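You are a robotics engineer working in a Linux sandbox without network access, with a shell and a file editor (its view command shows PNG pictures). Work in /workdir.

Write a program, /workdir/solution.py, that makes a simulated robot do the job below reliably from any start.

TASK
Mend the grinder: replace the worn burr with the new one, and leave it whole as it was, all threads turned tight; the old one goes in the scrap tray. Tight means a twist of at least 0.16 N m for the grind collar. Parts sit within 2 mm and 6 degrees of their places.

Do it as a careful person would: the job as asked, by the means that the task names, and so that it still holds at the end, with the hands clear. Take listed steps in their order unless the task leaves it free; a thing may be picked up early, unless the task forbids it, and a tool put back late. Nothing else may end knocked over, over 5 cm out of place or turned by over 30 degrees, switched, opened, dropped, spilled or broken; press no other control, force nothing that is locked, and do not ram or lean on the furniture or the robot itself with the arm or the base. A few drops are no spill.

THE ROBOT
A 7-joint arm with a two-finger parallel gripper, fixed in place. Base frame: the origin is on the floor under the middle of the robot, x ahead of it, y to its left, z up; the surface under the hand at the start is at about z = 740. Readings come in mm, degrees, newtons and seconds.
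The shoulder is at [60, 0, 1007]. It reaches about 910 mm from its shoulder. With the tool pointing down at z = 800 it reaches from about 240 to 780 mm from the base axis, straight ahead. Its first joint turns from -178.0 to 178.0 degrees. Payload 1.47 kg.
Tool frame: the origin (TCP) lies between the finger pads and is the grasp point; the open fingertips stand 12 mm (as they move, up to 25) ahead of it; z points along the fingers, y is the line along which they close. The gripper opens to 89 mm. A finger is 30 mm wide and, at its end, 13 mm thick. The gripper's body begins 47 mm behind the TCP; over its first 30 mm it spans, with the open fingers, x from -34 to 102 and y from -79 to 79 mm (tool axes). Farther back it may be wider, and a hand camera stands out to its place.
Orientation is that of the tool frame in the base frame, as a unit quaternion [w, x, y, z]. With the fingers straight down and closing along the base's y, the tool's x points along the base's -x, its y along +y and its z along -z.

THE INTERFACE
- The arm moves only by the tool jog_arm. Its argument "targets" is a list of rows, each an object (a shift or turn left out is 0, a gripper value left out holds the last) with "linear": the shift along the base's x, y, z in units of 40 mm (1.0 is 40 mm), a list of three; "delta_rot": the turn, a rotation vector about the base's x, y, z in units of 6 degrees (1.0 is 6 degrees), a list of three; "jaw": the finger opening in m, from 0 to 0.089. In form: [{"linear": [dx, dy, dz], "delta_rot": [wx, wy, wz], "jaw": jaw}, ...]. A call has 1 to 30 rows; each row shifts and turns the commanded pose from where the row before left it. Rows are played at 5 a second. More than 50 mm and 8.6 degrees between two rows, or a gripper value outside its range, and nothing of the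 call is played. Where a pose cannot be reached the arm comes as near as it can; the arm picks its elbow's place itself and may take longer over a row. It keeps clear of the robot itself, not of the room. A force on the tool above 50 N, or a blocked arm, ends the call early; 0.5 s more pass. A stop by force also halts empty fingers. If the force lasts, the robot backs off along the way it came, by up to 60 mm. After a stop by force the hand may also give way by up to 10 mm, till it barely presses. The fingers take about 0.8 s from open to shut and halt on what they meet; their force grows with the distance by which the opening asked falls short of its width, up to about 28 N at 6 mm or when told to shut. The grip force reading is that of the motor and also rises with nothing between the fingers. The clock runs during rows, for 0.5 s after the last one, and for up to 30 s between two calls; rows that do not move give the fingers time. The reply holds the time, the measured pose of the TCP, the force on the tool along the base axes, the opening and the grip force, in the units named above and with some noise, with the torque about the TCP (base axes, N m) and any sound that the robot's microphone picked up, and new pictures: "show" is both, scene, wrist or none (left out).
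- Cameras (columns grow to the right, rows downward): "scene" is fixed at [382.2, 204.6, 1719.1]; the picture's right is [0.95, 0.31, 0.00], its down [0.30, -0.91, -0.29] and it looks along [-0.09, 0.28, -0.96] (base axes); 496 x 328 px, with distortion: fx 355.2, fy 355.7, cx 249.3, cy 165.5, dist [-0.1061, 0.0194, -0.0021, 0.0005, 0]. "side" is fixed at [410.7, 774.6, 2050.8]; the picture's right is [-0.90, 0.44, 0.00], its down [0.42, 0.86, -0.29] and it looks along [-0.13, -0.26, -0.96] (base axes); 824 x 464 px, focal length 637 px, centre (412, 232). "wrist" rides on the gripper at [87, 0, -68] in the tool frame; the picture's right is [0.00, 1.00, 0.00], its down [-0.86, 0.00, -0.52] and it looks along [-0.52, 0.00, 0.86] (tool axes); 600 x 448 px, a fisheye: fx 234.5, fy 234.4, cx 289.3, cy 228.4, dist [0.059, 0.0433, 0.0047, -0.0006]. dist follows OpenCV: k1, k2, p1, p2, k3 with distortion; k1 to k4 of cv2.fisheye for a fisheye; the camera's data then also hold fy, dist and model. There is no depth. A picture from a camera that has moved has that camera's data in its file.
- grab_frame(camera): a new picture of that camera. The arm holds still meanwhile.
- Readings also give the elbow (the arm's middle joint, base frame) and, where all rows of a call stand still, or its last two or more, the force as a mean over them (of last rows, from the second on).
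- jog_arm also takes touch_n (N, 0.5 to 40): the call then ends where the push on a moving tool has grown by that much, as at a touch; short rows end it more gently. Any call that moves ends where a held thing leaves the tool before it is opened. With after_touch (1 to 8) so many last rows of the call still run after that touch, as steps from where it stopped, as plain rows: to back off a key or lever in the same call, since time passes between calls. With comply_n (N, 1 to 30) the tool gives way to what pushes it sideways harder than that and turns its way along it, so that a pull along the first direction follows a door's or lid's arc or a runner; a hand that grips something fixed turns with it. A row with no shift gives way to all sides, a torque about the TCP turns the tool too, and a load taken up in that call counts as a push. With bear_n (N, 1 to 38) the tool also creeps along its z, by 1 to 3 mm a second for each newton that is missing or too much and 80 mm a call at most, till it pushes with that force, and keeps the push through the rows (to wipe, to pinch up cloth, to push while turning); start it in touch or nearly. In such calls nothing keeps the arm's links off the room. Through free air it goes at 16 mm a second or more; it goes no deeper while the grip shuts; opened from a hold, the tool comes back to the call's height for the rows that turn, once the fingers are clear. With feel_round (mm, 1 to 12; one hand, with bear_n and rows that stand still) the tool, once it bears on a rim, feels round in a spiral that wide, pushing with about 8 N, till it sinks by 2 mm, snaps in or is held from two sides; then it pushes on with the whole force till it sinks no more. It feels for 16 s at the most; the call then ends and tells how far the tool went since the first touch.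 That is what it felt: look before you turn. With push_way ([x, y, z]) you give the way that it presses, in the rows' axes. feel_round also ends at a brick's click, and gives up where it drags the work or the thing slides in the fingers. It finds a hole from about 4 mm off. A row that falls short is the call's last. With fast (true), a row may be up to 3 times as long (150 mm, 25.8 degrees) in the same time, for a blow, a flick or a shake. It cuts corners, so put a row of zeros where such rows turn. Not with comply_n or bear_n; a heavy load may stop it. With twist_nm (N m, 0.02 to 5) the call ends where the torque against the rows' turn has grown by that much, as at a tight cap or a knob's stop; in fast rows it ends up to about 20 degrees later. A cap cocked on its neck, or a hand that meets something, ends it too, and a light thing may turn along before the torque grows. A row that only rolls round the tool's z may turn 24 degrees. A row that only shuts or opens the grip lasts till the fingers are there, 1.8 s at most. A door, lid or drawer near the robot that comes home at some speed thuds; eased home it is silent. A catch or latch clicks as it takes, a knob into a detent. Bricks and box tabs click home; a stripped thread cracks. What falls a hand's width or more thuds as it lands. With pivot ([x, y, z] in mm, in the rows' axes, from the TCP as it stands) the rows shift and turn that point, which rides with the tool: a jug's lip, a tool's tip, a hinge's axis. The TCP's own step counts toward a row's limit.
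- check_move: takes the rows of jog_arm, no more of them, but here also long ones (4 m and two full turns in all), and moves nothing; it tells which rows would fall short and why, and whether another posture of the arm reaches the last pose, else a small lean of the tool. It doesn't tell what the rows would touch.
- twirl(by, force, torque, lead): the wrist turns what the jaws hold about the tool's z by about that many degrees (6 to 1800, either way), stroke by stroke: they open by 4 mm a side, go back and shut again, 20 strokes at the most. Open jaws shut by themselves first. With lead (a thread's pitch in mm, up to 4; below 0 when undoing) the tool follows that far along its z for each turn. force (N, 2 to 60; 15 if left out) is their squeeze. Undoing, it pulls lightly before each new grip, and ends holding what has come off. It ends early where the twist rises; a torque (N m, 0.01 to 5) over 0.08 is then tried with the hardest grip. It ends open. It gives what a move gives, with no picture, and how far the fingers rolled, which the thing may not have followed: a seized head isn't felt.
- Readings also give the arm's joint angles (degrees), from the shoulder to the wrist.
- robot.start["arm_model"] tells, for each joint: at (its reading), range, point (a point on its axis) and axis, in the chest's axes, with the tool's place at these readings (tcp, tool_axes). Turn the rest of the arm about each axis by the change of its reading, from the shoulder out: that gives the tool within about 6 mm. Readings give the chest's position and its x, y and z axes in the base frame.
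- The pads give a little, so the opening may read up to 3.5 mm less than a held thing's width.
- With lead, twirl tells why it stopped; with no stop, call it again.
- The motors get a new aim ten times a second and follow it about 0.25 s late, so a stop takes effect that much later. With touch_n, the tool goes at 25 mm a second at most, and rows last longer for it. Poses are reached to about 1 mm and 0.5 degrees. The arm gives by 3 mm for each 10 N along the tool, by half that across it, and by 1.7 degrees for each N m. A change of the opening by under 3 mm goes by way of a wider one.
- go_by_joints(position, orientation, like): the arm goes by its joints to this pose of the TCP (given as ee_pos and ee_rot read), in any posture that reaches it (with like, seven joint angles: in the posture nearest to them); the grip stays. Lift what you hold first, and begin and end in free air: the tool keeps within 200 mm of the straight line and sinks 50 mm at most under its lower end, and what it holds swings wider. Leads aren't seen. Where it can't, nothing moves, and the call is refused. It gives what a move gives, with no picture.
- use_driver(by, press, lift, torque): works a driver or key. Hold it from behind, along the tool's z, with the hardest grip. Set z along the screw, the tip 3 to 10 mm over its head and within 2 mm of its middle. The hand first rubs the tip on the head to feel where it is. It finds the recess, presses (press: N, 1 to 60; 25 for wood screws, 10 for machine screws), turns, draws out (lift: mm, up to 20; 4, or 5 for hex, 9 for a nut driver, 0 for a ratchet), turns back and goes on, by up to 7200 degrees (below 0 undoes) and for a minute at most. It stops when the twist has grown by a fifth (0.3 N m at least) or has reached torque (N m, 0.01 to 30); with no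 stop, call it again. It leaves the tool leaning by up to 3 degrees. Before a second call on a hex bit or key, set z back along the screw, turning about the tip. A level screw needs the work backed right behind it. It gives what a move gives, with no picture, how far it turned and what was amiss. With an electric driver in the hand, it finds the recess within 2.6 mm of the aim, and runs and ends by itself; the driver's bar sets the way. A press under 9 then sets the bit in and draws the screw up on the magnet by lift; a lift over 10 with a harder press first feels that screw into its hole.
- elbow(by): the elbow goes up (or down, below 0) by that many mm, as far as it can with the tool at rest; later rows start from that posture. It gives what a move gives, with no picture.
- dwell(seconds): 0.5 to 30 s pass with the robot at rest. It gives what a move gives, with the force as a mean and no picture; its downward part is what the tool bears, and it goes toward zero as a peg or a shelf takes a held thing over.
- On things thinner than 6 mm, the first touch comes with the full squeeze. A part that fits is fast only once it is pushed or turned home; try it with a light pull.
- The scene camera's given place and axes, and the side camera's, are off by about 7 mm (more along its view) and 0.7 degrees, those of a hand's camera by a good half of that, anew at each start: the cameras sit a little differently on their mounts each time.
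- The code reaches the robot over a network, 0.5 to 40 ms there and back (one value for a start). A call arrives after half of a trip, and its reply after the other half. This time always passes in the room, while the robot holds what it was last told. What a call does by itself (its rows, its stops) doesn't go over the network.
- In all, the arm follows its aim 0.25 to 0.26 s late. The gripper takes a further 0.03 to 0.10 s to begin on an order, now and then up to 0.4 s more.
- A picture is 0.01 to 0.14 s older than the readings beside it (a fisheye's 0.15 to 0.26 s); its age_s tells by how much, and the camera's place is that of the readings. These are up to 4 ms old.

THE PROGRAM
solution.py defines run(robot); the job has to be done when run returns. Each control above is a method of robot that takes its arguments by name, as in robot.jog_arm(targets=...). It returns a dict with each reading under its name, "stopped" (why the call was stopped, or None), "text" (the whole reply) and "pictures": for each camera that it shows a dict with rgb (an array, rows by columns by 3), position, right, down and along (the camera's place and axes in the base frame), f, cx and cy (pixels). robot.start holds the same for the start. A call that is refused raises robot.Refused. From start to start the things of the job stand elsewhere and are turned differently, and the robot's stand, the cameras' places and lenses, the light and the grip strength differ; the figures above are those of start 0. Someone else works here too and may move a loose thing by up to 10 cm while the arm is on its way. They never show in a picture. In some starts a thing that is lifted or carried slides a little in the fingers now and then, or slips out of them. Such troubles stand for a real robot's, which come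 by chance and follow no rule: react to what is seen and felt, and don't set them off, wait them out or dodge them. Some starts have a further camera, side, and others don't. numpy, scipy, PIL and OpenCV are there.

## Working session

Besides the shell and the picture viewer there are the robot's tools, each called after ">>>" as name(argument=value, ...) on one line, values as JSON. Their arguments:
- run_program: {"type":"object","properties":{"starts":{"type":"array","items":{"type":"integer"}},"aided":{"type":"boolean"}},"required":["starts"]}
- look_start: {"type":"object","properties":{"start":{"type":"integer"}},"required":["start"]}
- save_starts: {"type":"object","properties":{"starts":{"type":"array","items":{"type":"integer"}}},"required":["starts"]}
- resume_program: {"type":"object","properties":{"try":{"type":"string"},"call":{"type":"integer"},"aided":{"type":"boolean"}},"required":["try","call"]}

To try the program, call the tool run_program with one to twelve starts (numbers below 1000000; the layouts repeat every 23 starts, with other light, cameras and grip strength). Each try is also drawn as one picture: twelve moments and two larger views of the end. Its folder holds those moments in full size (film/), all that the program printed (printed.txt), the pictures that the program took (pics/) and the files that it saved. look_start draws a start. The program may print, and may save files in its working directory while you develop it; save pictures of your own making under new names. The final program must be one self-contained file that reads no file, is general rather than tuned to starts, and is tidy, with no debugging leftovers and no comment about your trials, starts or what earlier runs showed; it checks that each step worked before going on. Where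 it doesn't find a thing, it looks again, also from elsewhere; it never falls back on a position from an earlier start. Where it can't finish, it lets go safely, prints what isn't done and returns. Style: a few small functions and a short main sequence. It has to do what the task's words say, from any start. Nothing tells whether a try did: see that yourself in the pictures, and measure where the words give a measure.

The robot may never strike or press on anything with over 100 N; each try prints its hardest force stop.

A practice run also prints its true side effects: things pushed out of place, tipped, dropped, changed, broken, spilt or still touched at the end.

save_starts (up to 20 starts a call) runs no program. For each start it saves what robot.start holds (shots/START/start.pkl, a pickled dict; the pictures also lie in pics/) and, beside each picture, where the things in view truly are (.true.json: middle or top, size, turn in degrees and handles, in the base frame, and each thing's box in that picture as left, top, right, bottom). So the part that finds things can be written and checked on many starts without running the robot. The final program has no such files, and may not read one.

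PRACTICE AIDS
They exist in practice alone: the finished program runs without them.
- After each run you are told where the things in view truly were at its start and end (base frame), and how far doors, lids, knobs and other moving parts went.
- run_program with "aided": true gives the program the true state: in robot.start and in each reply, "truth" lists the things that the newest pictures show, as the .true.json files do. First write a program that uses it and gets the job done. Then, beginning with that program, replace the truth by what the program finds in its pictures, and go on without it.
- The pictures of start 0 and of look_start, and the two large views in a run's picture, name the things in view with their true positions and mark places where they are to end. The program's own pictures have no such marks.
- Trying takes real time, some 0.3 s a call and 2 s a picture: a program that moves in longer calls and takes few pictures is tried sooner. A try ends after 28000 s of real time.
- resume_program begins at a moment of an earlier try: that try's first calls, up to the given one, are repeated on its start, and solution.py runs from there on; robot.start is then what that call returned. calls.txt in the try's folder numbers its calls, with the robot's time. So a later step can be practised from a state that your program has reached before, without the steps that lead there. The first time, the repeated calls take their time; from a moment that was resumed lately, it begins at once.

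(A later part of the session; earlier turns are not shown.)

View /workdir/runs/041_start147/film.png

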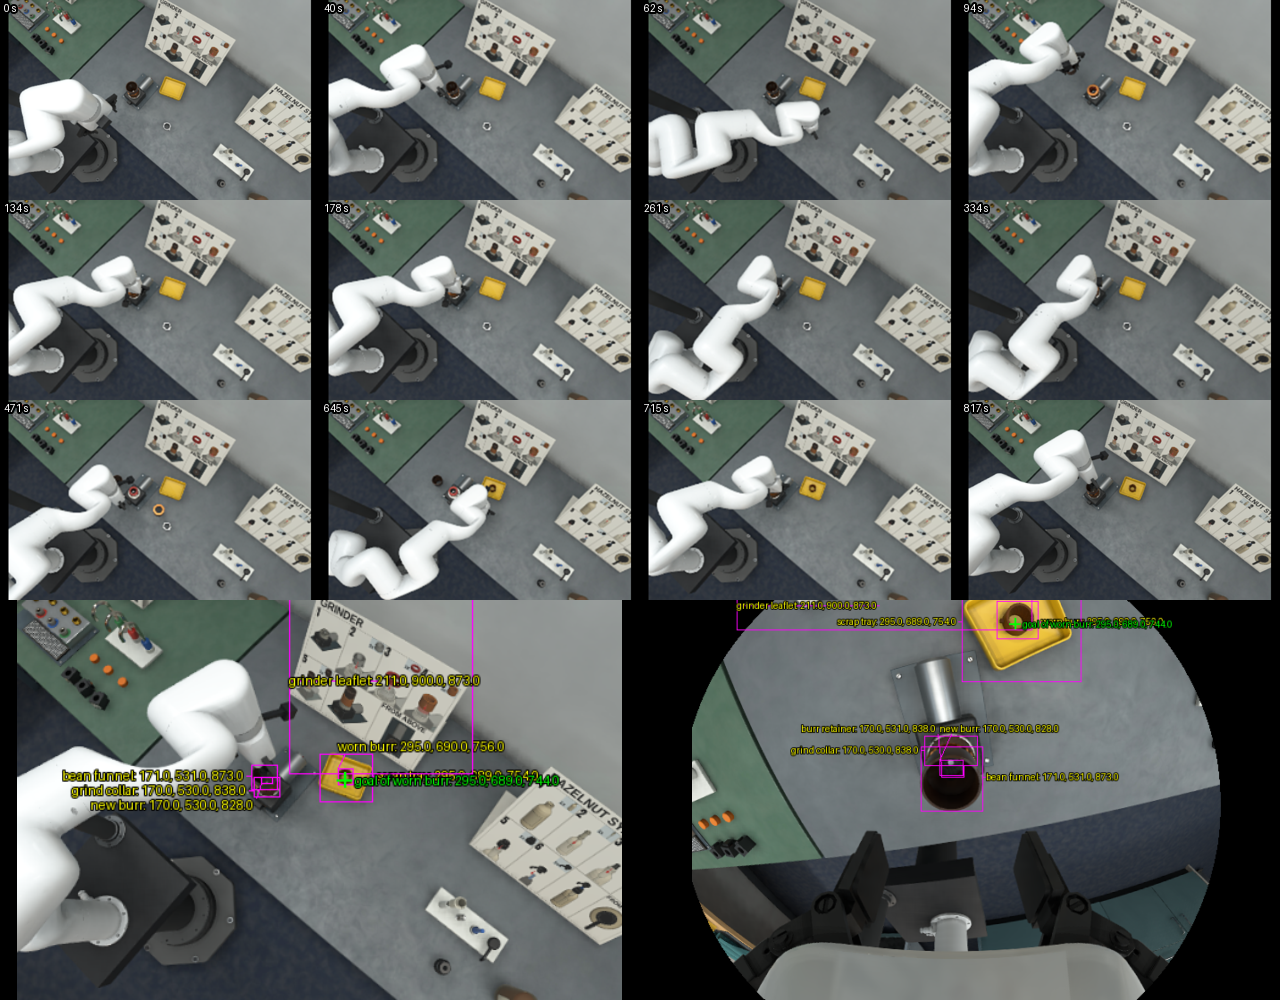

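```bash
cd /workdir && cat solution.py | sed -n 1,420p
```

```text
"""Mends the grinder: takes it apart, scraps the worn burr, fits the new one and puts it together again.

Lengths are in mm and angles in degrees, in the base frame. A hand pose is (x, y, z, yaw, pitch, roll),
with the fingers down at zero angles. The place of a part is the middle of its top face.
"""
from collections import defaultdict, namedtuple
from contextlib import suppress

import cv2
import numpy as np
from scipy import ndimage, optimize
from scipy.spatial.transform import Rotation

TABLE = 740.0
HOLDER_TOP = TABLE + 88
# The holder, the housing and the motor as round posts: how far behind the burr's axis, height and radius.
GRINDER_BODY = (0, 88, 32), (0, 73, 48), (65, 54, 24), (100, 54, 26)
TRAY_FLOOR, TRAY_RIM, TRAY_SIZE = TABLE + 4, TABLE + 28, (100, 120)
THREAD_RISE, THREAD_TURN = 1.5 / 360, 1075  # mm for each degree, and degrees from loose to tight
TIGHT = 0.26  # N m, with a margin over the 0.16 asked for
SEATED, ON_THREAD = 1.6, 8  # how far from its seat a fitted part may be seen, and the collar while on its thread

# bore, radius, foot: the radii of its top opening, its body and its lower end; seat: its place's height in the grinder;
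# entry: the depth of its close fit; grip: the TCP's height over its place; symmetry: the turn that leaves it as it was;
# redness: the range of log(red / green) seen from above; tilts: the ways it can come to rest, other than upright.
Part = namedtuple("Part", "name height bore radius foot seat entry grip symmetry redness tilts")
FUNNEL = Part("bean funnel", 52, 25.1, 27.5, 16, TABLE + 159, 10, -10, 360, (0.15, 0.7), (63, 90, 180))
COLLAR = Part("grind collar", 39, 18.6, 28.3, 28.3, TABLE + 117, 6, -9, 360, (-0.1, 0.75), (90, 180))
RETAINER = Part("burr retainer", 11, 14.1, 22.5, 22.5, TABLE + 104, 7, 14, 360, (0.25, 1.5), (90, 180))
WORN_BURR = Part("worn burr", 24, 15.15, 18.5, 18.5, TABLE + 100, 12, 15, 180, (0.2, 0.9), (90, 180))
NEW_BURR = WORN_BURR._replace(name="new burr", redness=(-0.2, 0.15))
UNDER = {RETAINER: NEW_BURR, COLLAR: RETAINER, FUNNEL: COLLAR}
Match = namedtuple("Match", "score middle tilt bearing")
Tray = namedtuple("Tray", "middle rim whole filled")

UP = np.array([0, 0, 1.0])
SHOULDER = np.array([60.0, 0])
MAST_BEARING = 115  # beyond this bearing from the shoulder the forearm meets the robot's own mast
STEEPEST = (-25, 65)  # the pitches between which the hand clears the table
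CAMERA_REACH = 87  # the hand camera stands this far out along the tool's x
CAMERA_SEAT = np.array([0, -39.3, -102.2])  # the same camera from the TCP, in its own axes
POINTING_DOWN = Rotation.from_quat([0, 1, 0, 0])
STILL = {"linear": [0, 0, 0]}
BEARINGS = np.arange(0, 360, 2)
SPOKES = np.c_[np.cos(np.radians(BEARINGS)), np.sin(np.radians(BEARINGS)), 0 * BEARINGS]


class Trouble(Exception):
    """A step did not work out."""


def require(condition, trouble):
    if not condition:
        raise Trouble(trouble)


def apart(a, b):
    """Level distance between points."""
    return np.linalg.norm(a[..., :2] - b[..., :2], axis=-1)


# ---------------------------------------------------------------- seeing

def tones(colours):
    """Redness, yellowness and lightness, as logarithms."""
    red, green, blue = np.moveaxis(np.log(colours + 5), -1, 0)
    return np.array([red - green, green - blue, (red + green + blue) / 3])


def is_yellow(colours):
    red, yellow, light = tones(colours)
    return (yellow - red > 0.3) & (yellow > 0.35) & (light > 4.1)


def is_brown(colours):
    red, yellow, light = tones(colours)
    return (red > 0.14) & (yellow > 0.05) & (light < 4.1)


def has_colour(colours, part):
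    redness = tones(colours)[0]
    return (redness > part.redness[0]) & (redness < part.redness[1])


class View:
    """A white-balanced picture and its camera. mount corrects the hand camera: a shift and a turn in its axes."""

    def __init__(self, picture, mount=np.zeros(6)):
        self.picture = picture
        image = picture["rgb"].astype(np.float32)
        red, yellow, light = tones(image)
        grey = (abs(red) < 0.2) & (abs(yellow) < 0.2) & (light > 3.8) & (light < 5.4)
        self.image = image * (120 / np.median(image[grey], axis=0) if grey.any() else 1)
        self.origin, self.axes = camera_of(picture, mount)

    def colours(self, points):
        """The colours at a 2-D array of points, NaN where the picture does not show them."""
        lens, k = self.picture, self.picture.get("dist", [0] * 5)
        x, y, z = np.moveaxis((points - self.origin) @ self.axes.T, -1, 0)
        across = np.hypot(x, y) + 1e-9
        angle = np.arctan2(across, z)
        if lens.get("model") == "fisheye":
            scale, shown = angle * np.polyval([*k[3::-1], 1], angle ** 2) / across, angle < 1.1
        else:
            z = np.maximum(z, 1)
            scale, shown = np.polyval([k[4], k[1], k[0], 1], (across / z) ** 2) / z, angle < 0.9
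        columns = np.where(shown, lens["cx"] + lens["f"] * scale * x, -9)
        rows = np.where(shown, lens["cy"] + lens.get("fy", lens["f"]) * scale * y, -9)
        return cv2.remap(self.image, np.float32(columns), np.float32(rows), cv2.INTER_LINEAR, borderValue=(np.nan,) * 3)


def camera_of(picture, mount):
    axes = np.array([picture[name] for name in ("right", "down", "along")])
    origin = picture["tcp"] + (CAMERA_SEAT + mount[:3]) @ axes if "tcp" in picture else np.array(picture["position"])
    return origin, Rotation.from_rotvec(mount[3:], degrees=True).as_matrix() @ axes


def at_height(origin, points, z):
    """Where the sight lines through the points pass the height z."""
    return origin + (points - origin) * (z - origin[2]) / (points[..., 2:] - origin[2])


def grid(xy, z, half, cell):
    x, y = np.meshgrid(*[np.arange(-half, half + cell / 2, cell)] * 2)
    return np.stack([x + xy[0], y + xy[1], np.full(x.shape, z)], -1)


def peaks(score, points, floor, spacing=9):
    """The points at which the score peaks above the floor, best first."""
    score = score + 1e-9 * np.arange(score.size).reshape(score.shape)
    chosen = (score == ndimage.maximum_filter(score, spacing)) & (score > floor)
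    return points[chosen][np.argsort(-score[chosen])]


def face_level(view, part, points):
    """A level that is higher on the part's top face than in its bore."""
    return np.sqrt(view.colours(points)) @ ((1, -0.4, 0) if part is RETAINER else (1, 0, 0))


def bore_guesses(view, part, near, reach):
    """Places at the height of near, and within reach of it, that are ringed like the part's bore."""
    points = grid(near, near[2], round(reach) + 32, 1.0)
    slope = np.nan_to_num(np.gradient(cv2.GaussianBlur(face_level(view, part, points), (5, 5), 1)))
    slope /= np.hypot(*slope) + 0.08
    outward = np.mgrid[-30:31, -30:31]
    distance = np.hypot(*outward) + 1e-9
    band = np.exp(-0.5 * (distance - part.bore) ** 2)
    score = sum(cv2.filter2D(s, -1, band * o / distance / band.sum()) for s, o in zip(slope, outward))
    return peaks(score * (apart(points, near) <= reach), points, 0.12)[:4]


def bore_edge(view, part, place, reach):
    """Points of the bore's edge, looked for within reach of where it would be."""
    points = place + SPOKES[:, None] * (part.bore + np.arange(-reach - 1, reach + 1.05, 0.1))[:, None]
    slope = np.nan_to_num(ndimage.gaussian_filter1d(face_level(view, part, points), 4, order=1))[:, 10:-10]
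    steepest = slope.argmax(1)
    clear = (steepest > 0) & (steepest < slope.shape[1] - 1) & (slope.max(1) > 0.012)
    return points[np.arange(len(points)), steepest + 10][clear]


def fit_bore(view, part, guess):
    """The place that fits the bore's edge best, height included, and the share of the edge that agrees."""
    place = guess
    for reach in (1.5, 1.2, 1.0):
        edge = bore_edge(view, part, place, reach)
        if len(edge) < 40:
            return place, 0
        fit = optimize.least_squares(lambda p: apart(at_height(view.origin, edge, p[2]), p) - part.bore,
                                     place, loss="cauchy", f_scale=0.3)
        place = fit.x
    right_size = abs(place[2] - guess[2]) < 6 + 0.07 * (view.origin[2] - guess[2])
    return place, right_size * np.sum(abs(fit.fun) < 0.6) / len(SPOKES)


def find_bore(view, part, near, reach):
    """The part's place as one slanting view shows it, or None."""
    fits = [fit_bore(view, part, guess) for guess in bore_guesses(view, part, near, reach)]
    return next((place for place, share in fits if share > 0.45), None)


def find_face(view, part, near, reach):
    """The place of a top face with the part's bore, outline and colour, seen from above, or None."""
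    for guess in bore_guesses(view, part, near, reach):
        place, share = fit_bore(view, part, guess)
        radii = np.arange(part.bore - 8, part.radius + 1.8, 0.2)
        colours = view.colours(place + SPOKES[:, None] * radii[:, None])
        step = np.linalg.norm(ndimage.gaussian_filter1d(np.sqrt(colours), 2, axis=1, order=1), axis=-1)
        outlined = np.mean(step[:, radii > part.radius - 1.3].max(1) > 0.08)
        band = radii < part.bore - 1.5 if part is FUNNEL else (radii > part.bore + 1) & (radii < part.radius - 1)
        if share > 0.6 and outlined > 0.5 and has_colour(colours[:, band], part).mean() > 0.85:
            return place
    return None


def cross_sight(view, part, place):
    """The place seen from above, with the height that this slanting view gives it, or None if the part is not there."""
    places = place + UP * np.arange(-10, 16, 0.25)[:, None]
    near_side = SPOKES[SPOKES @ (view.origin - place) > -0.2 * apart(view.origin, place)]
    outside, inside = (face_level(view, part, places[:, None] + near_side * (part.bore + step)) for step in (0.6, -0.6))
    contrast = np.sqrt(np.nan_to_num(outside - inside).clip(0)).mean(1)
    seen = places[contrast.argmax()]
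    seen[2] = next((z for z in (TABLE + part.height, part.seat) if abs(z - seen[2]) < 2.6), seen[2])
    return seen if contrast.max() > 0.97 else None


def rims(part, tilt, bearing):
    """Points on the part's rims, from its middle, when its top is tilted toward that bearing."""
    profile = (part.foot, -0.5), (part.radius - 1, -0.08), (part.radius, 0.5)
    circles = [SPOKES[::4] * radius + UP * part.height * z for radius, z in profile]
    return Rotation.from_euler("ZY", (bearing, tilt), degrees=True).apply(np.vstack(circles))


def edge_field(image):
    """Edges as complex numbers at twice their direction, so that it does not matter which side is the brighter."""
    down, across = np.gradient(ndimage.gaussian_filter(np.atleast_3d(image), (1, 1, 0)), axis=(0, 1))
    return np.nan_to_num((across + 1j * down) ** 2).sum(-1)


def match_outline(view, part, near, reach, taken=(), floor=TABLE):
    """The way of lying on the floor height, within reach of near and off the taken places, that matches the view best."""
    points = grid(near, floor + 20, reach + 45, 1.0)
    allowed = np.all([apart(points, near) < reach] + [apart(points, place) > 40 for place in taken], axis=0)
    colours = view.colours(points)
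    edges, coloured = edge_field(np.sqrt(colours)), np.float64(has_colour(colours, part) & ~is_yellow(colours))
    edges /= abs(edges) + 0.12 ** 2
    matches = []
    for tilt in part.tilts:
        for bearing in range(0, 360, 10) if tilt < 180 else [0]:
            body = rims(part, tilt, bearing)
            middle = np.r_[near[:2], floor - body[:, 2].min()]
            outline = at_height(view.origin, middle + body, floor + 20) - at_height(view.origin, middle, floor + 20)
            shape = cv2.fillConvexPoly(np.zeros((91, 91)), cv2.convexHull(np.int32((outline[:, :2] + 45) * 16)), 1, shift=4)
            border, band = edge_field(shape), shape - ndimage.binary_erosion(shape, iterations=6)
            score = cv2.filter2D(edges.real, -1, border.real) + cv2.filter2D(edges.imag, -1, border.imag)
            score *= np.minimum(1, cv2.filter2D(coloured, -1, band) / band.sum() / 0.45) * allowed / abs(border).sum()
            best = np.unravel_index(score.argmax(), score.shape)
            matches.append(Match(score[best], at_height(view.origin, points[best], middle[2]), tilt, bearing))
    return max(matches, key=lambda match: match.score)


def bright_pair(view, centre, radii):
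    """The bearing of two opposite bright patches (lugs or slots) on a circle, and how clearly they show."""
    ring = np.nan_to_num(view.colours(centre + SPOKES[:, None] * radii[:, None])).mean((1, 2))
    folded = ndimage.gaussian_filter1d(ring.reshape(2, -1).mean(0), 1.5, mode="wrap")
    rise = folded.max() - np.median(folded)
    weight = np.maximum(0, folded - folded.max() + rise / 2)
    return np.angle(weight @ np.exp(2j * np.radians(BEARINGS[:len(folded)])), deg=True) / 2, rise


def calibrate(pictures, place):
    """The hand camera's mount and the funnel's place that agree with its rim in all of these pictures."""
    def misfit(guess):
        errors = [guess[:3] / 8, guess[3:6] / 0.8]
        for picture, rays in sights:
            origin, axes = camera_of(picture, guess[:6])
            errors.append(apart(at_height(origin, origin + rays @ axes, FUNNEL.seat), guess[6:8]) - guess[8])
        return np.concatenate(errors)

    guess = np.r_[np.zeros(6), place[:2], FUNNEL.bore]
    for reach in (22, 12, 3, 3):
        sights = []
        for picture in pictures:
            view = View(picture, guess[:6])
            seen = find_bore(view, FUNNEL, np.r_[guess[6:8], FUNNEL.seat], reach)
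            if seen is not None:
                sights.append((picture, (bore_edge(view, FUNNEL, seen, 1.0) - view.origin) @ view.axes.T))
        require(len(sights) > len(pictures) / 2, "the funnel's rim does not show")
        fit = optimize.least_squares(misfit, guess, loss="soft_l1", f_scale=0.2)
        guess = fit.x
    require(np.median(abs(fit.fun)) < 0.5 and abs(guess[8] - FUNNEL.bore) < 1, "the views of the funnel disagree")
    return guess[:6], np.r_[guess[6:8], FUNNEL.seat]


def funnel_guesses(views):
    """Places within the arm's reach where the views show a dark brown disc at the funnel's height."""
    points, score = grid(SHOULDER, FUNNEL.seat, 760, 4), 0
    for view in views:
        brown = np.float32(is_brown(view.colours(points)))
        score += np.maximum(0, ndimage.gaussian_filter(brown, 3) - 1.3 * ndimage.gaussian_filter(brown, 9))
    distance = apart(points, SHOULDER)
    return peaks(score * (distance > 300) * (distance < 720), points, 0.3, 25)[:4]


def find_tray(view, near, reach):
    """The largest yellow patch: its middle and rim, whether it has the tray's size, and whether something lies in it."""
    points = grid(near, TRAY_RIM, reach, 2.0)
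    colours = view.colours(points)
    outlines, _ = cv2.findContours(np.uint8(is_yellow(colours)), cv2.RETR_EXTERNAL, cv2.CHAIN_APPROX_NONE)
    outline = max(outlines, key=cv2.contourArea, default=None)
    if outline is None or cv2.contourArea(outline) < 800:
        return None
    box = cv2.minAreaRect(outline)
    green = colours[cv2.fillConvexPoly(np.zeros(points.shape[:2]), np.int32(cv2.boxPoints(box)), 1) > 0, 1]
    corners = points[0, 0] + 2 * np.c_[cv2.boxPoints(box), np.zeros(4)]
    return Tray(corners.mean(0), np.vstack(np.linspace(corners, np.roll(corners, 1, 0), 12)),
                np.allclose(2 * np.sort(box[1]), TRAY_SIZE, atol=9), np.sum(green < 0.3 * np.nanmedian(green)) > 37)


def table_tones(view, points, sample):
    """Which points look like the bare table at the sample points, and which are pale."""
    colours = cv2.GaussianBlur(view.colours(points), (3, 3), 0)
    red, yellow, light = (tone - np.nanmedian(tone[sample]) for tone in tones(colours))
    plain = (abs(red) < 0.07) & (abs(yellow) < 0.07) & (abs(light) < 0.45) & (np.hypot(*np.gradient(light)) < 0.05)
    return plain, (light > 0.25) & (yellow < 0.3)


def is_bare(view, spot):
    points = grid(spot, TABLE, 51, 3.0)
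    disc = apart(points, spot) < 49
    return table_tones(view, points, disc)[0][disc].mean() > 0.98


class TableMap:
    """What views from above show of the table round the grinder.

    room: how far the table is bare round each point; on_table: the share of its surroundings that is bare;
    from_tall: how far it is from anything large and pale, like the leaflet; things: the middles of what stands about.
    """

    def __init__(self, views, axis):
        self.points = points = grid(axis, TABLE, 450, 3.0)
        around, beyond = abs(apart(points, axis) - 120) < 50, apart(points, axis) > 135
        bare = pale = False
        for view in views:
            plain, light = table_tones(view, points, around)
            bare |= large_patches(ndimage.binary_opening(plain, iterations=2), around)
            pale |= light
        tall = ndimage.binary_opening(large_patches(~bare & pale & beyond, beyond), iterations=4)
        self.room = 3 * depth_in(bare)
        self.from_tall = 3 * (depth_in(~tall) - depth_in(tall))
        self.on_table = ndimage.uniform_filter(np.float32(bare), 31)
        self.things = peaks(3 * ndimage.gaussian_filter(depth_in(~bare), 1) * (self.on_table > 0.3), points, 7, 13)

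    def read(self, layer, points):
        cells = (np.atleast_2d(points)[:, 1::-1] - self.points[0, 0, 1::-1]) / 3
        return ndimage.map_coordinates(layer, cells.T, order=1, mode="nearest")


def large_patches(mask, zone):
    """The patches of the mask that cover over 400 cells of the zone."""
    patches, count = ndimage.label(mask)
    return mask & (np.bincount(patches[zone], minlength=count + 1) > 400)[patches]


def depth_in(mask):
    return ndimage.distance_transform_edt(np.pad(mask, 1))[1:-1, 1:-1]

# ---------------------------------------------------------------- moving

def attitude(pose):
    return Rotation.from_euler("ZYX", pose[3:], degrees=True) * POINTING_DOWN


def nearest_turn(angle, to, period):
    return angle + period * round((to - angle) / period)


def easy_yaw(place):
    """The yaw that leaves the last joint in the middle of its range here; the camera is then on the outer side."""
    x, y = place[:2] - SHOULDER
    return np.degrees(np.arctan2(y, x)) - 180


def pose_for(place, offset, yaw, pitch=0):
    """The hand pose that brings the point at this offset from the TCP, in tool axes, to the place."""
    pose = np.r_[place, yaw, pitch, 0]
    pose[:3] -= attitude(pose).apply(offset)
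    return pose


def rows_between(start, goal, step, turn):
    change = goal - start
    count = int(np.ceil(max(1, np.linalg.norm(change[:3]) / step, np.linalg.norm(change[3:]) / turn)))
    turns = [attitude(start + change * k / count) for k in range(count + 1)]
    return [{"linear": (change[:3] / count / 40).tolist(), "delta_rot": ((b * a.inv()).as_rotvec(degrees=True) / 6).tolist()}
            for a, b in zip(turns, turns[1:])]


def hand_outline(pose, opening):
    """Points on the fingers, open and closing, the gripper's body, the camera and the wrist, at this pose."""
    fingers = [(x, side * (opening / 2 + out), z) for x in (-15, 0, 15) for side in (-1, 1)
               for out, z in ((-6, 22), (3, 22), (13, 22), (20, 2), (24, -10), (36, -35))]
    body = [(x, y, -47) for x in (-34, 0, 34) for y in (-79, -40, 0, 40, 79)]
    camera = [(x, y, -47) for x in (60, 85, 110) for y in (-28, 0, 28)]
    inward = np.sin(np.radians(easy_yaw(pose) - pose[3]))
    neck = [(-50, y, z) for y in (-35, 0, 35) for z in (-120, -160)]
    wrist = [(x, y * inward, z) for x, y in ((-70, -45), (-70, 0), (-70, 45), (-70, 90), (-70, 135), (-30, 190), (20, 250))
             for z in (-200, -250, -300)]
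    return pose[:3] + attitude(pose).apply(fingers + body + camera + neck + wrist)


class Hand:
    """Moves the tool to absolute poses by keeping track of the pose that the arm was last told."""

    def __init__(self, robot):
        self.robot, self.reply = robot, robot.start
        self.rough_yaw = easy_yaw(np.array(self.reply["ee_pos"])) - self.reply["joint angles"][6]
        self.aim, self.doubt = self.pose, 1.0
        self.held, self.held_width = None, 0

    @property
    def pose(self):
        w, x, y, z = self.reply["ee_rot"]
        angles = (Rotation.from_quat([x, y, z, w]) * POINTING_DOWN.inv()).as_euler("ZYX", degrees=True)
        return np.r_[self.reply["ee_pos"], nearest_turn(angles[0], self.rough_yaw, 360), angles[1:]]

    def can_reach(self, *poses):
        rows = [row for a, b in zip((self.aim, *poses), poses) for row in rows_between(a, b, 400, 90)]
        return "would fall short" not in self.robot.check_move(targets=rows)

    def play(self, rows, **options):
        for first in range(0, len(rows), 30):
            self.reply = self.robot.jog_arm(targets=rows[first:first + 30], **options)
            if self.reply["stopped"] or "out of reach" in self.reply["text"]:
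                return False
        return True

    def move(self, goal=None, z=None, yaw=None, step=40, turn=8, rest=0, loaded=False, **options):
        """Goes straight to the goal, or to that height or yaw. Tells whether it got there without a stop."""
        start, goal = self.aim, np.array(self.aim if goal is None else goal)
```

```bash
cd /workdir && cat solution.py | sed -n 420,980p
```

```text
        start, goal = self.aim, np.array(self.aim if goal is None else goal)
        goal[2:4] = goal[2] if z is None else z, goal[3] if yaw is None else yaw
        self.rough_yaw = (start[3] + goal[3]) / 2
        arrived = self.play(rows_between(start, goal, step, turn) + [STILL] * rest, **options)
        if not arrived or "bear_n" in options:
            self.aim, self.doubt = self.pose, 0.5
        elif loaded:
            self.aim = goal
        else:
            scatter = (0.35 + min(np.linalg.norm(goal - start), 40) / 40) ** 2
            weight = self.doubt / (self.doubt + scatter)
            self.aim, self.doubt = goal + weight * (self.pose - goal), self.doubt * (1 - weight) + 0.01
        if self.held and self.reply["width"] < self.held_width - 8:
            part, self.held = self.held, None
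            raise Trouble(f"the {part.name} slipped out of the fingers")
        return arrived

    def centre_on(self, goal):
        for _ in range(6):
            self.move(goal)
            if apart(self.pose, goal) < 0.45:
                break

    def open(self, opening):
        self.held = None
        self.play([{"jaw": opening / 1000}, STILL])

    def close_on(self, part):
        self.play([{"jaw": 0}, STILL, STILL])
        width = self.reply["width"]
        require(min(part.height, 2 * part.radius) - 4 < width < 2 * part.radius + 12, f"the fingers missed the {part.name}")
        self.held, self.held_width = part, min(width, 2 * part.radius)



# ---------------------------------------------------------------- finding things

def pulled_in(place, limit):
    """The level position of the place, brought within that distance of the shoulder."""
    return SHOULDER + (place[:2] - SHOULDER) * min(1, limit / apart(place, SHOULDER))


def opening_for(part):
    return 2 * part.radius + 20


def grip_pose(part, place, yaw, pitch):
    """The pose that has the pads on the part's axis, with the fingertips as low as when they point down."""
    pads = place + UP * (part.grip - 16 + 15 * abs(np.sin(np.radians(pitch))))
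    return pose_for(pads, (0, 0, 16), yaw, pitch)


class Bench:
    """Knows where things are, and looks for them."""

    def __init__(self, robot):
        self.robot, self.hand = robot, Hand(robot)
        self.mount = np.zeros(6)
        self.axis = self.map = self.tray = None
        self.places = {}
        self.facing = defaultdict(float)  # each part's turn from the way it sits in the grinder
        self.slots = 0.0
        self.views = []  # those of the last search
        self.bumps = []  # where the fingertips were when they met something on the way to a part

    def on_grinder(self, part):
        return part in self.places and self.places[part][2] > HOLDER_TOP - 8

    def seat_error(self, part):
        return np.linalg.norm(self.places[part] - np.r_[self.axis[:2], part.seat])

    def taken_places(self, part):
        return [place for other, place in self.places.items() if other is not part] + [self.axis]

    def safe_height(self):
        """The TCP's height at which the fingers, and what they hold, pass over everything."""
        top = max([HOLDER_TOP] + [place[2] for place in self.places.values()])
        held = self.hand.held
        return top + (held.height + held.grip + 36 if held else 52)

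    def travel(self, pose):
        """Goes over the pose, or to it if it is high enough."""
        hand, height = self.hand, self.safe_height()
        if hand.aim[2] < height - 3:
            hand.move(z=height, step=30)
        if apart(hand.aim, pose) > 2 or abs(hand.aim[3:] - pose[3:]).max() > 1 or pose[2] > hand.aim[2]:
            require(hand.move(pose, z=max(height, pose[2]), step=30), "the hand's way is blocked or out of reach")

    def can_go(self, pose, *further):
        over = np.r_[pose[:2], max(pose[2], self.safe_height()), pose[3:]]
        return easy_yaw(pose) + 180 < MAST_BEARING and self.hand.can_reach(over, pose, *further)

    def room(self, pose, opening, part=None, strangers=()):
        """The least distance between the hand at this pose and the things about it, other than the part."""
        points = hand_outline(pose, opening)
        posts = [[*place, other.radius] for other, place in self.places.items() if other is not part]
        posts += [[*self.axis[:2] + (0, behind), TABLE + height, radius] for behind, height, radius in GRINDER_BODY]
        posts += [[*thing[:2], TABLE + 75, 20] for thing in strangers]
        posts += [[*point, 3] for point in (self.tray.rim if self.tray else [])]
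        posts = np.array(posts + [[*point, 15] for point in self.bumps])[:, None]
        gaps = np.maximum(apart(points, posts) - posts[..., 3], points[:, 2] - posts[..., 2])
        return min(gaps.min(), np.min(self.map.read(self.map.from_tall, points) + 0.25 * (points[:, 2] - TABLE)))

    def roomiest(self, pose_at, opening, part, wanted_yaw, yaw_step=15):
        """Of the poses pose_at(yaw, pitch), a reachable one with room about it, near to the wanted yaw."""
        easy = easy_yaw(pose_at(wanted_yaw, 0))
        yaws = [yaw for yaw in wanted_yaw + np.arange(-360, 361, yaw_step) if abs(yaw - easy) < 150]
        poses = [pose_at(yaw, pitch) for yaw in yaws for pitch in (0, 8, -8, 16, -16, 24, 32, 40)]
        poses.sort(key=lambda pose: abs(pose[3] - wanted_yaw) / 40 + abs(pose[4]) / 2 - min(self.room(pose, opening, part), 22))
        pose = next(filter(self.can_go, poses), None)
        require(pose is not None, f"the place for the {part.name} is out of reach")
        return pose

    def picture(self, poses=()):
        """A hand camera picture from the first of the poses that is free, or else from where the hand is."""
        for pose in poses:
            if (self.map is None or self.room(pose, 89) > 10) and self.can_go(pose):
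                self.travel(pose)
                break
        self.hand.play([STILL] * 2)
        return {**self.robot.grab_frame(camera="wrist")["pictures"]["wrist"], "tcp": self.hand.pose[:3]}

    def look_down_on(self, place):
        """A view with the camera straight over the place, or as near to it as the arm reaches."""
        over = np.r_[pulled_in(place, 760), self.safe_height()]
        poses = (pose_for(over, (CAMERA_REACH, 0, 0), easy_yaw(over) + turn) for turn in (0, 45, -45, 90, -90))
        return View(self.picture(poses), self.mount)

    def pictures_round(self, place, height, turns, offset=0):
        poses = [pose_for(np.r_[place[:2], height], (offset, 0, 0), easy_yaw(place) + turn) for turn in turns]
        return [self.picture([np.r_[pulled_in(pose, 620 if height > 1000 else 690), pose[2:]]]) for pose in poses]

    def find_grinder(self):
        """Finds the funnel in the first pictures, or else in new ones from other places."""
        home = np.r_[pulled_in(self.hand.pose, 500) - SHOULDER, 0]
        views = [View(picture) for picture in self.robot.start["pictures"].values()]
        for swing in (0, -30, 30, -60, 60):
            for guess in funnel_guesses(views):
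                with suppress(Trouble):
                    return self.learn_grinder(guess)
            lookout = SHOULDER + Rotation.from_euler("z", swing, degrees=True).apply(home)[:2]
            views = [View(picture) for picture in self.pictures_round(lookout, TABLE + 340, (-70, 70))]
            views.append(View(self.robot.grab_frame(camera="scene")["pictures"]["scene"]))
        raise Trouble("the grinder is not to be seen")

    def learn_grinder(self, guess):
        """Learns from the funnel's rim, near the guess, where the grinder is and how the hand camera sits."""
        high = []
        for turn, reach in ((0, 45), (-110, 25), (110, 25)):
            high += self.pictures_round(guess, TABLE + 310, [turn])
            seen = find_bore(View(high[-1]), FUNNEL, guess, reach)
            require(seen is not None, "the funnel is not here")
            guess = at_height(View(high[-1]).origin, seen, FUNNEL.seat)
        low = self.pictures_round(guess, FUNNEL.seat + 40, (110, 0, -110))
        over = self.pictures_round(guess, FUNNEL.seat + 50, (-60, 60), CAMERA_REACH)
        self.mount, self.axis = calibrate(high + low + over, guess)
        self.places = {part: np.r_[self.axis[:2], part.seat] for part in (FUNNEL, COLLAR, RETAINER, WORN_BURR)}
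        self.survey(high)

    def survey(self, pictures=None):
        pictures = pictures or self.pictures_round(self.axis, TABLE + 310, (-110, 0, 110))
        views = [View(picture, self.mount) for picture in pictures]
        self.map = TableMap(views, self.axis)
        trays = [tray for tray in (find_tray(view, self.axis, 450) for view in views) if tray]
        self.tray = max(trays, key=lambda tray: tray.whole, default=self.tray)

    def lookouts(self, part):
        """Where to look for a part: where it was, at each thing that is not accounted for, and round the grinder."""
        near = self.places.get(part, self.axis)
        if part in self.places:
            yield near
            self.survey()
        done = self.taken_places(part)
        for thing in [*sorted(self.map.things, key=lambda thing: apart(thing, near)), *(self.axis + 75 * SPOKES[::30])]:
            fresh = min(apart(thing, np.array(done))) > 38
            if fresh and apart(thing, near) < 380 and self.map.read(self.map.from_tall, thing) > 6:
                done.append(thing)
                yield thing
        yield self.axis
        self.survey()

    def sightings(self, part):
        """Places where views from straight above seem to show the part upright."""
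        self.views = []
        for near in self.lookouts(part):
            view = self.look_down_on(near)
            self.views.append(view)
            searches = [(np.r_[self.axis[:2], part.seat + rise], 26) for rise in (0, 12) if apart(near, self.axis) < 38]
            for search in searches + [(np.r_[near[:2], TABLE + part.height], 130)]:
                place = find_face(view, part, *search)
                if place is not None and apart(place, view.origin) > 5:
                    view = self.look_down_on(place)
                    place = find_face(view, part, np.r_[place[:2], search[0][2]], 12)
                if place is not None and (search[0][2] > HOLDER_TOP or apart(place, self.axis) > 45):
                    if part is NEW_BURR:
                        self.facing[part] = bright_pair(view, place - 14 * UP, np.linspace(21, 22.6, 5))[0] - self.slots
                    yield at_height(view.origin, place, search[0][2])

    def hover(self, pose, opening):
        """Goes to just over the pose, with the fingers that far open."""
        self.hand.open(opening)
        self.travel(pose)
        if self.hand.move(pose, z=pose[2] + 75, step=20):
            self.hand.move(pose, z=pose[2] + 45, touch_n=6)

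    def find_upright(self, part, turn):
        """Hovers over the part, takes its exact place from a second view and gives the pose to grip it in, or None."""
        for place in self.sightings(part):
            self.places[part] = place
            if self.on_grinder(part):
                pose = grip_pose(part, place, easy_yaw(place) + turn, 0)
            else:
                wanted = nearest_turn(easy_yaw(self.axis) + self.facing[part], easy_yaw(place), part.symmetry)
                pose = self.roomiest(lambda yaw, pitch: grip_pose(part, place, yaw, pitch), opening_for(part), part, wanted)
            self.hover(pose, opening_for(part))
            place = cross_sight(View(self.picture(), self.mount), part, place)
            if place is not None and place[2] >= TABLE + part.height:
                self.places[part] = place
                return grip_pose(part, place, *pose[3:5])
        return None

    def find_askew(self, part):
        """Hovers over the part if it hangs askew on the one under it, and gives the pose to grip it in, or None."""
        view, leaning = self.look_down_on(self.axis), part._replace(tilts=(15, 25, 35, 45))
        match = match_outline(view, leaning, self.axis, 25, floor=part.seat - part.height)
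        if match.score < 0.7:
            return None
        place = np.r_[match.middle[:2], part.seat]
        self.places[part] = place + UP * ON_THREAD
        x, y, _ = place - self.axis
        pose = grip_pose(part, place - 2 * UP, nearest_turn(np.degrees(np.arctan2(y, x)), easy_yaw(place), 180), 0)
        self.hover(pose, 89)
        return pose

    def find_tumbled(self, part):
        """How the part lies: the outline in the last search's views that holds best from above and from aside."""
        taken, matches = self.taken_places(part), []
        guesses = [match_outline(view, part, view.origin, 70, taken) for view in self.views]
        for guess in sorted(guesses, key=lambda guess: -guess.score):
            fresh = all(apart(guess.middle, match.middle) > 20 for match in matches)
            in_tray = self.tray and apart(guess.middle, self.tray.middle) < 70
            if fresh and len(matches) < 4 and (in_tray or self.map.read(self.map.on_table, guess.middle) > 0.25):
                match = match_outline(self.look_down_on(guess.middle), part, guess.middle, 15, taken)
                across = nearest_turn(match.bearing + 90, easy_yaw(match.middle), 180)
                aside = View(self.picture([np.r_[match.middle[:2], self.safe_height(), across, 0, 0]]), self.mount)
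                check = match_outline(aside, part, match.middle, 4, taken)
                matches.append(match._replace(score=(match.score + check.score) / 2))
        match = max(matches, key=lambda match: match.score, default=None)
        require(match and match.score > 0.47, f"the {part.name} is not to be found")
        self.places[part] = np.r_[match.middle[:2], TABLE + part.height]
        return match

    def look_at_tray(self):
        """Finds the tray afresh."""
        for attempt in range(6):
            if self.tray is None or attempt == 3:
                self.survey()
            if self.tray:
                view = self.look_down_on(self.tray.middle)
                self.tray = find_tray(view, self.tray.middle, 200)
                if self.tray and self.tray.whole and apart(pulled_in(self.tray.middle, 760), view.origin) < 30:
                    return self.tray
        raise Trouble("the scrap tray is not to be found")

    def find_slots(self):
        view = self.look_down_on(self.axis)
        self.slots, contrast = bright_pair(view, np.r_[self.axis[:2], HOLDER_TOP], np.linspace(19, 20.5, 5))
        require(contrast > 15, "the burr holder's slots do not show")

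    def free_spots(self, part):
        """Places that were bare, the best first: near the grinder, but not crowded and not near the table's front edge."""
        points, room = self.map.points[::6, ::6], self.map.room[::6, ::6]
        for place in self.taken_places(part):
            room = np.minimum(room, apart(points, place) - 30)
        if self.tray:
            room = np.minimum(room, apart(points, self.tray.middle) - 65)
        free = (room > 52) & (apart(points, self.axis) > 125) & (apart(points, SHOULDER) < 690)
        cost = apart(points, self.axis) + (apart(self.axis, SHOULDER) - apart(points, SHOULDER)).clip(0) + 5 * (68 - room).clip(0)
        return points[free][np.argsort(cost[free])]

    def working_yaw(self, spot, part, tipping):
        """A yaw at which the hand has room at the spot to set the part down, or to tip it; None if there is none."""
        turns, pitches = ((70, 55, 85), (0, *STEEPEST)) if tipping else ((0, 45, 90), [0])
        strangers = self.map.things[apart(self.map.things, self.places.get(part, spot)) > 38]
        for yaw in easy_yaw(spot) + np.outer(turns, (1, -1)).ravel():
            poses = [np.r_[spot[:2], TABLE + 27, yaw, pitch, 0] for pitch in pitches]
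            if all(self.room(pose, opening_for(part), part, strangers) > 14 for pose in poses) and self.can_go(*poses):
                return yaw
        return None

    def free_place(self, part, tipping=False):
        """A place for the part on the bare table, and a yaw at which the hand has room there."""
        occupied = []
        for spot in self.free_spots(part):
            if all(apart(spot, other) > 45 for other in occupied) and (yaw := self.working_yaw(spot, part, tipping)) is not None:
                if is_bare(self.look_down_on(spot), spot):
                    return spot + UP * part.height, yaw
                occupied.append(spot)
        raise Trouble(f"there is no free place for the {part.name}")


# ---------------------------------------------------------------- the job

class Mender(Bench):
    """Handles the parts."""

    def __init__(self, robot):
        super().__init__(robot)
        self.carried = None  # the part that was last lifted, until it is let go
        self.offset = self.pitch = None  # its place in tool axes, and the hand's pitch at which it is upright
        self.tried = set()  # the parts whose fitting has been begun
        self.twist = 0.0  # what the grind collar was tightened with

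    def grasp(self, part, pose):
        hand = self.hand
        if not hand.move(pose, z=pose[2] + 2, step=5, touch_n=6):
            tips = [(0, side * (hand.reply["width"] / 2 + 6), 12) for side in (-1, 1)]
            self.bumps += list(hand.pose[:3] + attitude(hand.pose).apply(tips))
            raise Trouble(f"something is in the way of the {part.name}")
        hand.centre_on(pose)
        hand.close_on(part)
        self.offset = attitude(hand.pose).inv().apply(self.places[part] - hand.pose[:3]) * (1, 0, 1)
        self.pitch = pose[4]

    def lift(self, part, pose):
        hand = self.hand
        self.grasp(part, pose)
        if part is COLLAR and self.seat_error(part) < ON_THREAD:
            self.unscrew()
        self.carried = part
        self.facing[part] -= hand.pose[3]
        del self.places[part]
        if not hand.move(z=hand.aim[2] + 26, step=5, loaded=True, touch_n=15):
            self.release(opening_for(part))
            raise Trouble(f"the {part.name} is stuck")

    def release(self, opening):
        hand, pose = self.hand, self.hand.pose
        self.places[self.carried] = pose[:3] + attitude(pose).apply(self.offset)
        self.facing[self.carried] += pose[3]
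        self.carried = None
        hand.open(opening)
        hand.move(z=hand.aim[2] + 30, step=8)

    def lower(self, pose):
        """Brings the held part down at the pose until it stands."""
        hand = self.hand
        self.travel(pose)
        hand.move(pose, z=pose[2] + 35, step=30)
        if hand.move(pose, z=pose[2] + 12, step=5, touch_n=4):
            hand.move(pose, z=pose[2] - 8, step=3, touch_n=3)
        require(hand.pose[2] < pose[2] + 20, f"something is under the {self.carried.name}")

    def put_down(self, place, opening):
        self.lower(self.roomiest(lambda yaw, pitch: pose_for(place, self.offset, yaw, self.pitch + pitch),
                                 opening, self.carried, self.hand.aim[3]))
        self.release(opening)

    def tip_over(self, part, middle, turn, height):
        """Tips the part between the fingers by that turn about their line; its middle then rests at that height."""
        hand, yaw = self.hand, self.hand.aim[3]
        rising = np.sign(turn) * attitude(np.r_[middle, yaw, 0, 0]).apply((1, 0, 0))
        pose = np.r_[(middle + rising * np.clip(25 - height, 0, 12))[:2], TABLE + 29, yaw, np.mean(STEEPEST) - turn / 2, 0]
        hand.open(hand.reply["width"] + 10)
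        hand.move(pose, z=pose[2] + 8, turn=6)
        hand.move(pose, step=3, touch_n=4)
        hand.close_on(part)
        offset = attitude(hand.pose).inv().apply(middle - hand.pose[:3])
        goal = pose_for(np.r_[middle[:2], TABLE + height], offset, yaw, pose[4] + turn)
        hand.move(z=pose[2] + 26, step=8)
        hand.move(goal, z=goal[2] + 26, turn=6)
        hand.move(goal, z=goal[2] - 8, step=3, touch_n=3)

    def tumbled_grip(self, part, match):
        """Hovers over the tumbled part; gives a pose with the fingers across it, or at its ends for want of room."""
        low, place = part._replace(grip=min(30 - part.height, 14)), self.places[part]
        yaws = [nearest_turn(match.bearing + turn, easy_yaw(place), 180) for turn in (0, 90)]
        poses = (self.roomiest(lambda yaw, pitch: grip_pose(low, place, yaw, pitch), opening_for(part), part,
                               wanted, 15 if match.tilt == 180 else 180) for wanted in yaws)
        pose = max(poses, key=lambda pose: min(self.room(pose, opening_for(part), part), 2))
        self.hover(pose, opening_for(part))
        return pose

    def set_upright(self, part, match):
        """Brings a tumbled part to where the hand has room, and tips it back there."""
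        place = self.places[part]
        yaw = self.working_yaw(place, part, tipping=True)
        if yaw is None:
            place, yaw = self.free_place(part, tipping=True)
        pose = self.tumbled_grip(part, match)
        self.lift(part, pose)
        self.lower(pose_for(place, self.offset, yaw, self.pitch))
        self.carried, self.places[part] = None, place
        if match.tilt == 180:
            self.tip_over(part, np.r_[place[:2], match.middle[2]], 90, part.radius)
            self.tip_over(part, np.r_[place[:2], TABLE + part.radius], 90, part.height / 2)
        elif way := round(np.cos(np.radians(pose[3] + 180 - match.bearing))):
            self.tip_over(part, np.r_[place[:2], match.middle[2]], way * match.tilt, part.height / 2)
        self.let_go()

    def find(self, part, turn=0):
        """The pose to grip the part in, with the hand just over it. A good part that has tumbled is set upright first."""
        for _ in range(4):
            pose = self.find_upright(part, turn)
            if pose is None and part in UNDER:
                pose = self.find_askew(part)
            if pose is not None:
                return pose
            match = self.find_tumbled(part)
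            if part is WORN_BURR:
                return self.tumbled_grip(part, match)
            self.set_upright(part, match)
        raise Trouble(f"the {part.name} does not stand upright")

    def insert(self):
        """Lowers the held part into the grinder the way round that it sat, and lets go where it rests."""
        hand, part = self.hand, self.carried
        easy, thread = easy_yaw(self.axis), THREAD_TURN if part is COLLAR else 0
        yaw = np.clip(nearest_turn(thread - self.facing[part], easy, part.symmetry), easy - 155, easy + 155)
        pose = pose_for(np.r_[self.axis[:2], part.seat + THREAD_RISE * thread], self.offset, yaw, self.pitch)
        above = pose + np.r_[UP, 0, 0, 0] * (part.entry + 4)
        self.travel(pose)
        for tolerance in (2.2, 2.2, 16):  # the last allows for a part that has slid down in the fingers
            if hand.move(above, step=5, touch_n=4):
                hand.centre_on(above)
                hand.move(pose, z=pose[2] - 4, step=2.5, touch_n=4)
            if hand.pose[2] < pose[2] + tolerance:
                hand.centre_on(np.r_[pose[:2], hand.pose[2] + 0.5, pose[3:]])
                return self.release(opening_for(part))
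            hand.move(z=hand.aim[2] + 8, step=4)
        raise Trouble(f"the {part.name} does not go in")

    def regrip(self, yaw, z):
        """Takes a fresh hold of the collar at that yaw."""
        hand = self.hand
        if abs(hand.aim[3] - yaw) > 10:
            hand.open(2 * COLLAR.radius + 12)
            hand.move(yaw=yaw, turn=22)
            hand.centre_on(np.r_[self.axis[:2], z, yaw, 0, 0])
            hand.close_on(COLLAR)

    def turn_collar(self, by, turn, twist):
        """Turns the gripped collar, following its thread. Tells whether it went all the way."""
        hand, before = self.hand, self.hand.aim
        done = hand.move(z=before[2] + THREAD_RISE * by, yaw=before[3] + by, turn=turn, rest=2, loaded=True, twist_nm=twist)
        self.facing[COLLAR] += hand.aim[3] - before[3]
        return done

    def unscrew(self):
        """Turns the collar until a light pull finds it free."""
        hand, height = self.hand, self.hand.aim[2]
        for stroke in range(1, 8):
            self.regrip(easy_yaw(self.axis) - 140, height)
            require(self.turn_collar(280, 12, 0.9), "the grind collar will not turn")
            height = hand.aim[2]
            if stroke * 280 > THREAD_TURN and hand.move(z=height + 10, step=2.5, loaded=True, touch_n=8):
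                return
        raise Trouble("the grind collar does not come off")

    def tighten(self):
        """Turns the collar down in strokes until it resists, then in small nudges until it is tight."""
        hand, start = self.hand, easy_yaw(self.axis) + 140
        self.grasp(COLLAR, self.check_seat(COLLAR, ON_THREAD, 140))
        for _ in range(16):
            if hand.aim[3] < start - 200:
                self.regrip(start, hand.aim[2])
            if not self.turn_collar(-135, 6, 0.15) or hand.reply["torque"][2] > 0.13:
                break
        for _ in range(14):
            if hand.reply["torque"][2] > TIGHT:
                break
            self.turn_collar(-2.5, 6, 0.3)
        self.twist = hand.reply["torque"][2]
        hand.open(opening_for(COLLAR))
        require(self.twist > TIGHT, "the grind collar does not get tight")

    def check_seat(self, part, tolerance, turn=0):
        """Makes sure by sight that the part sits in the grinder; gives the pose to grip it in."""
        pose = self.find(part, turn)
        require(self.seat_error(part) < tolerance, f"the {part.name} does not sit right")
        return pose

    def let_go(self):
        """Frees the hand, raises it and turns the fingers down."""
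        hand = self.hand
        if self.carried and hand.held:
            with suppress(Trouble):
                self.put_down(self.free_place(self.carried)[0], opening_for(self.carried))
        if self.carried:
            self.release(opening_for(self.carried))
        else:
            hand.open(min(89, hand.reply["width"] + 12))
        hand.move(z=max(hand.aim[2], self.safe_height()), step=10, touch_n=15)
        hand.move(np.r_[hand.aim[:4], 0, 0])

    # Each of these steps looks at how things stand, so it can be tried again after a trouble.

    def take_off(self, part):
        place, _ = self.free_place(part)
        pose = self.find(part, -140 if part is COLLAR else 0)
        if self.on_grinder(part):
            self.lift(part, pose)
            self.put_down(place, opening_for(part))
            self.find(part)
        require(not self.on_grinder(part), f"the {part.name} is still on the grinder")

    def scrap_worn_burr(self):
        in_tray = self.look_at_tray().filled
        pose = self.find(WORN_BURR)
        if not in_tray or self.room(pose, opening_for(WORN_BURR), WORN_BURR) > 0:
            self.lift(WORN_BURR, pose)
            self.put_down(np.r_[self.look_at_tray().middle[:2], TRAY_FLOOR + WORN_BURR.height], 50)
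        require(self.look_at_tray().filled, "the worn burr is not in the tray")

    def uncover_and_check(self, part):
        """Takes the part away again to see that the one under it has not been knocked, and refits that one if it has."""
        self.take_off(part)
        self.find(UNDER[part])
        if self.seat_error(UNDER[part]) > SEATED:
            self.put_on(UNDER[part])

    def put_on(self, part):
        if part in self.tried and part in UNDER:
            self.uncover_and_check(part)
        self.tried.add(part)
        self.lift(part, self.find(part, -140 if part is COLLAR else 0))
        self.insert()
        if part is COLLAR:
            self.tighten()
        self.check_seat(part, SEATED)

    def insist(self, step, *arguments):
        for attempts_left in range(5, -1, -1):
            try:
                return step(*arguments)
            except (Trouble, self.robot.Refused) as trouble:
                self.let_go()
                if not attempts_left:
                    raise
                print(f"Trying again, as {trouble}.")


def run(robot):
    mender = Mender(robot)
    steps = [("find the grinder", mender.find_grinder),
             ("find the new burr", mender.find, NEW_BURR),
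             *[(f"take off the {part.name}", mender.take_off, part) for part in (FUNNEL, COLLAR, RETAINER)],
             ("scrap the worn burr", mender.scrap_worn_burr),
             ("find the slots for the burr", mender.find_slots),
             *[(f"put on the {part.name}", mender.put_on, part) for part in (NEW_BURR, RETAINER, COLLAR, FUNNEL)]]
    for number, (_, *step) in enumerate(steps):
        try:
            mender.insist(*step)
        except (Trouble, robot.Refused) as trouble:
            print(f"Stopped, as {trouble}. Not done: {', '.join(name for name, *_ in steps[number:])}.")
            return
    mender.hand.move(z=TABLE + 260)
    print(f"The grinder is mended, with its grind collar tightened to {mender.twist:.2f} N m.")
```

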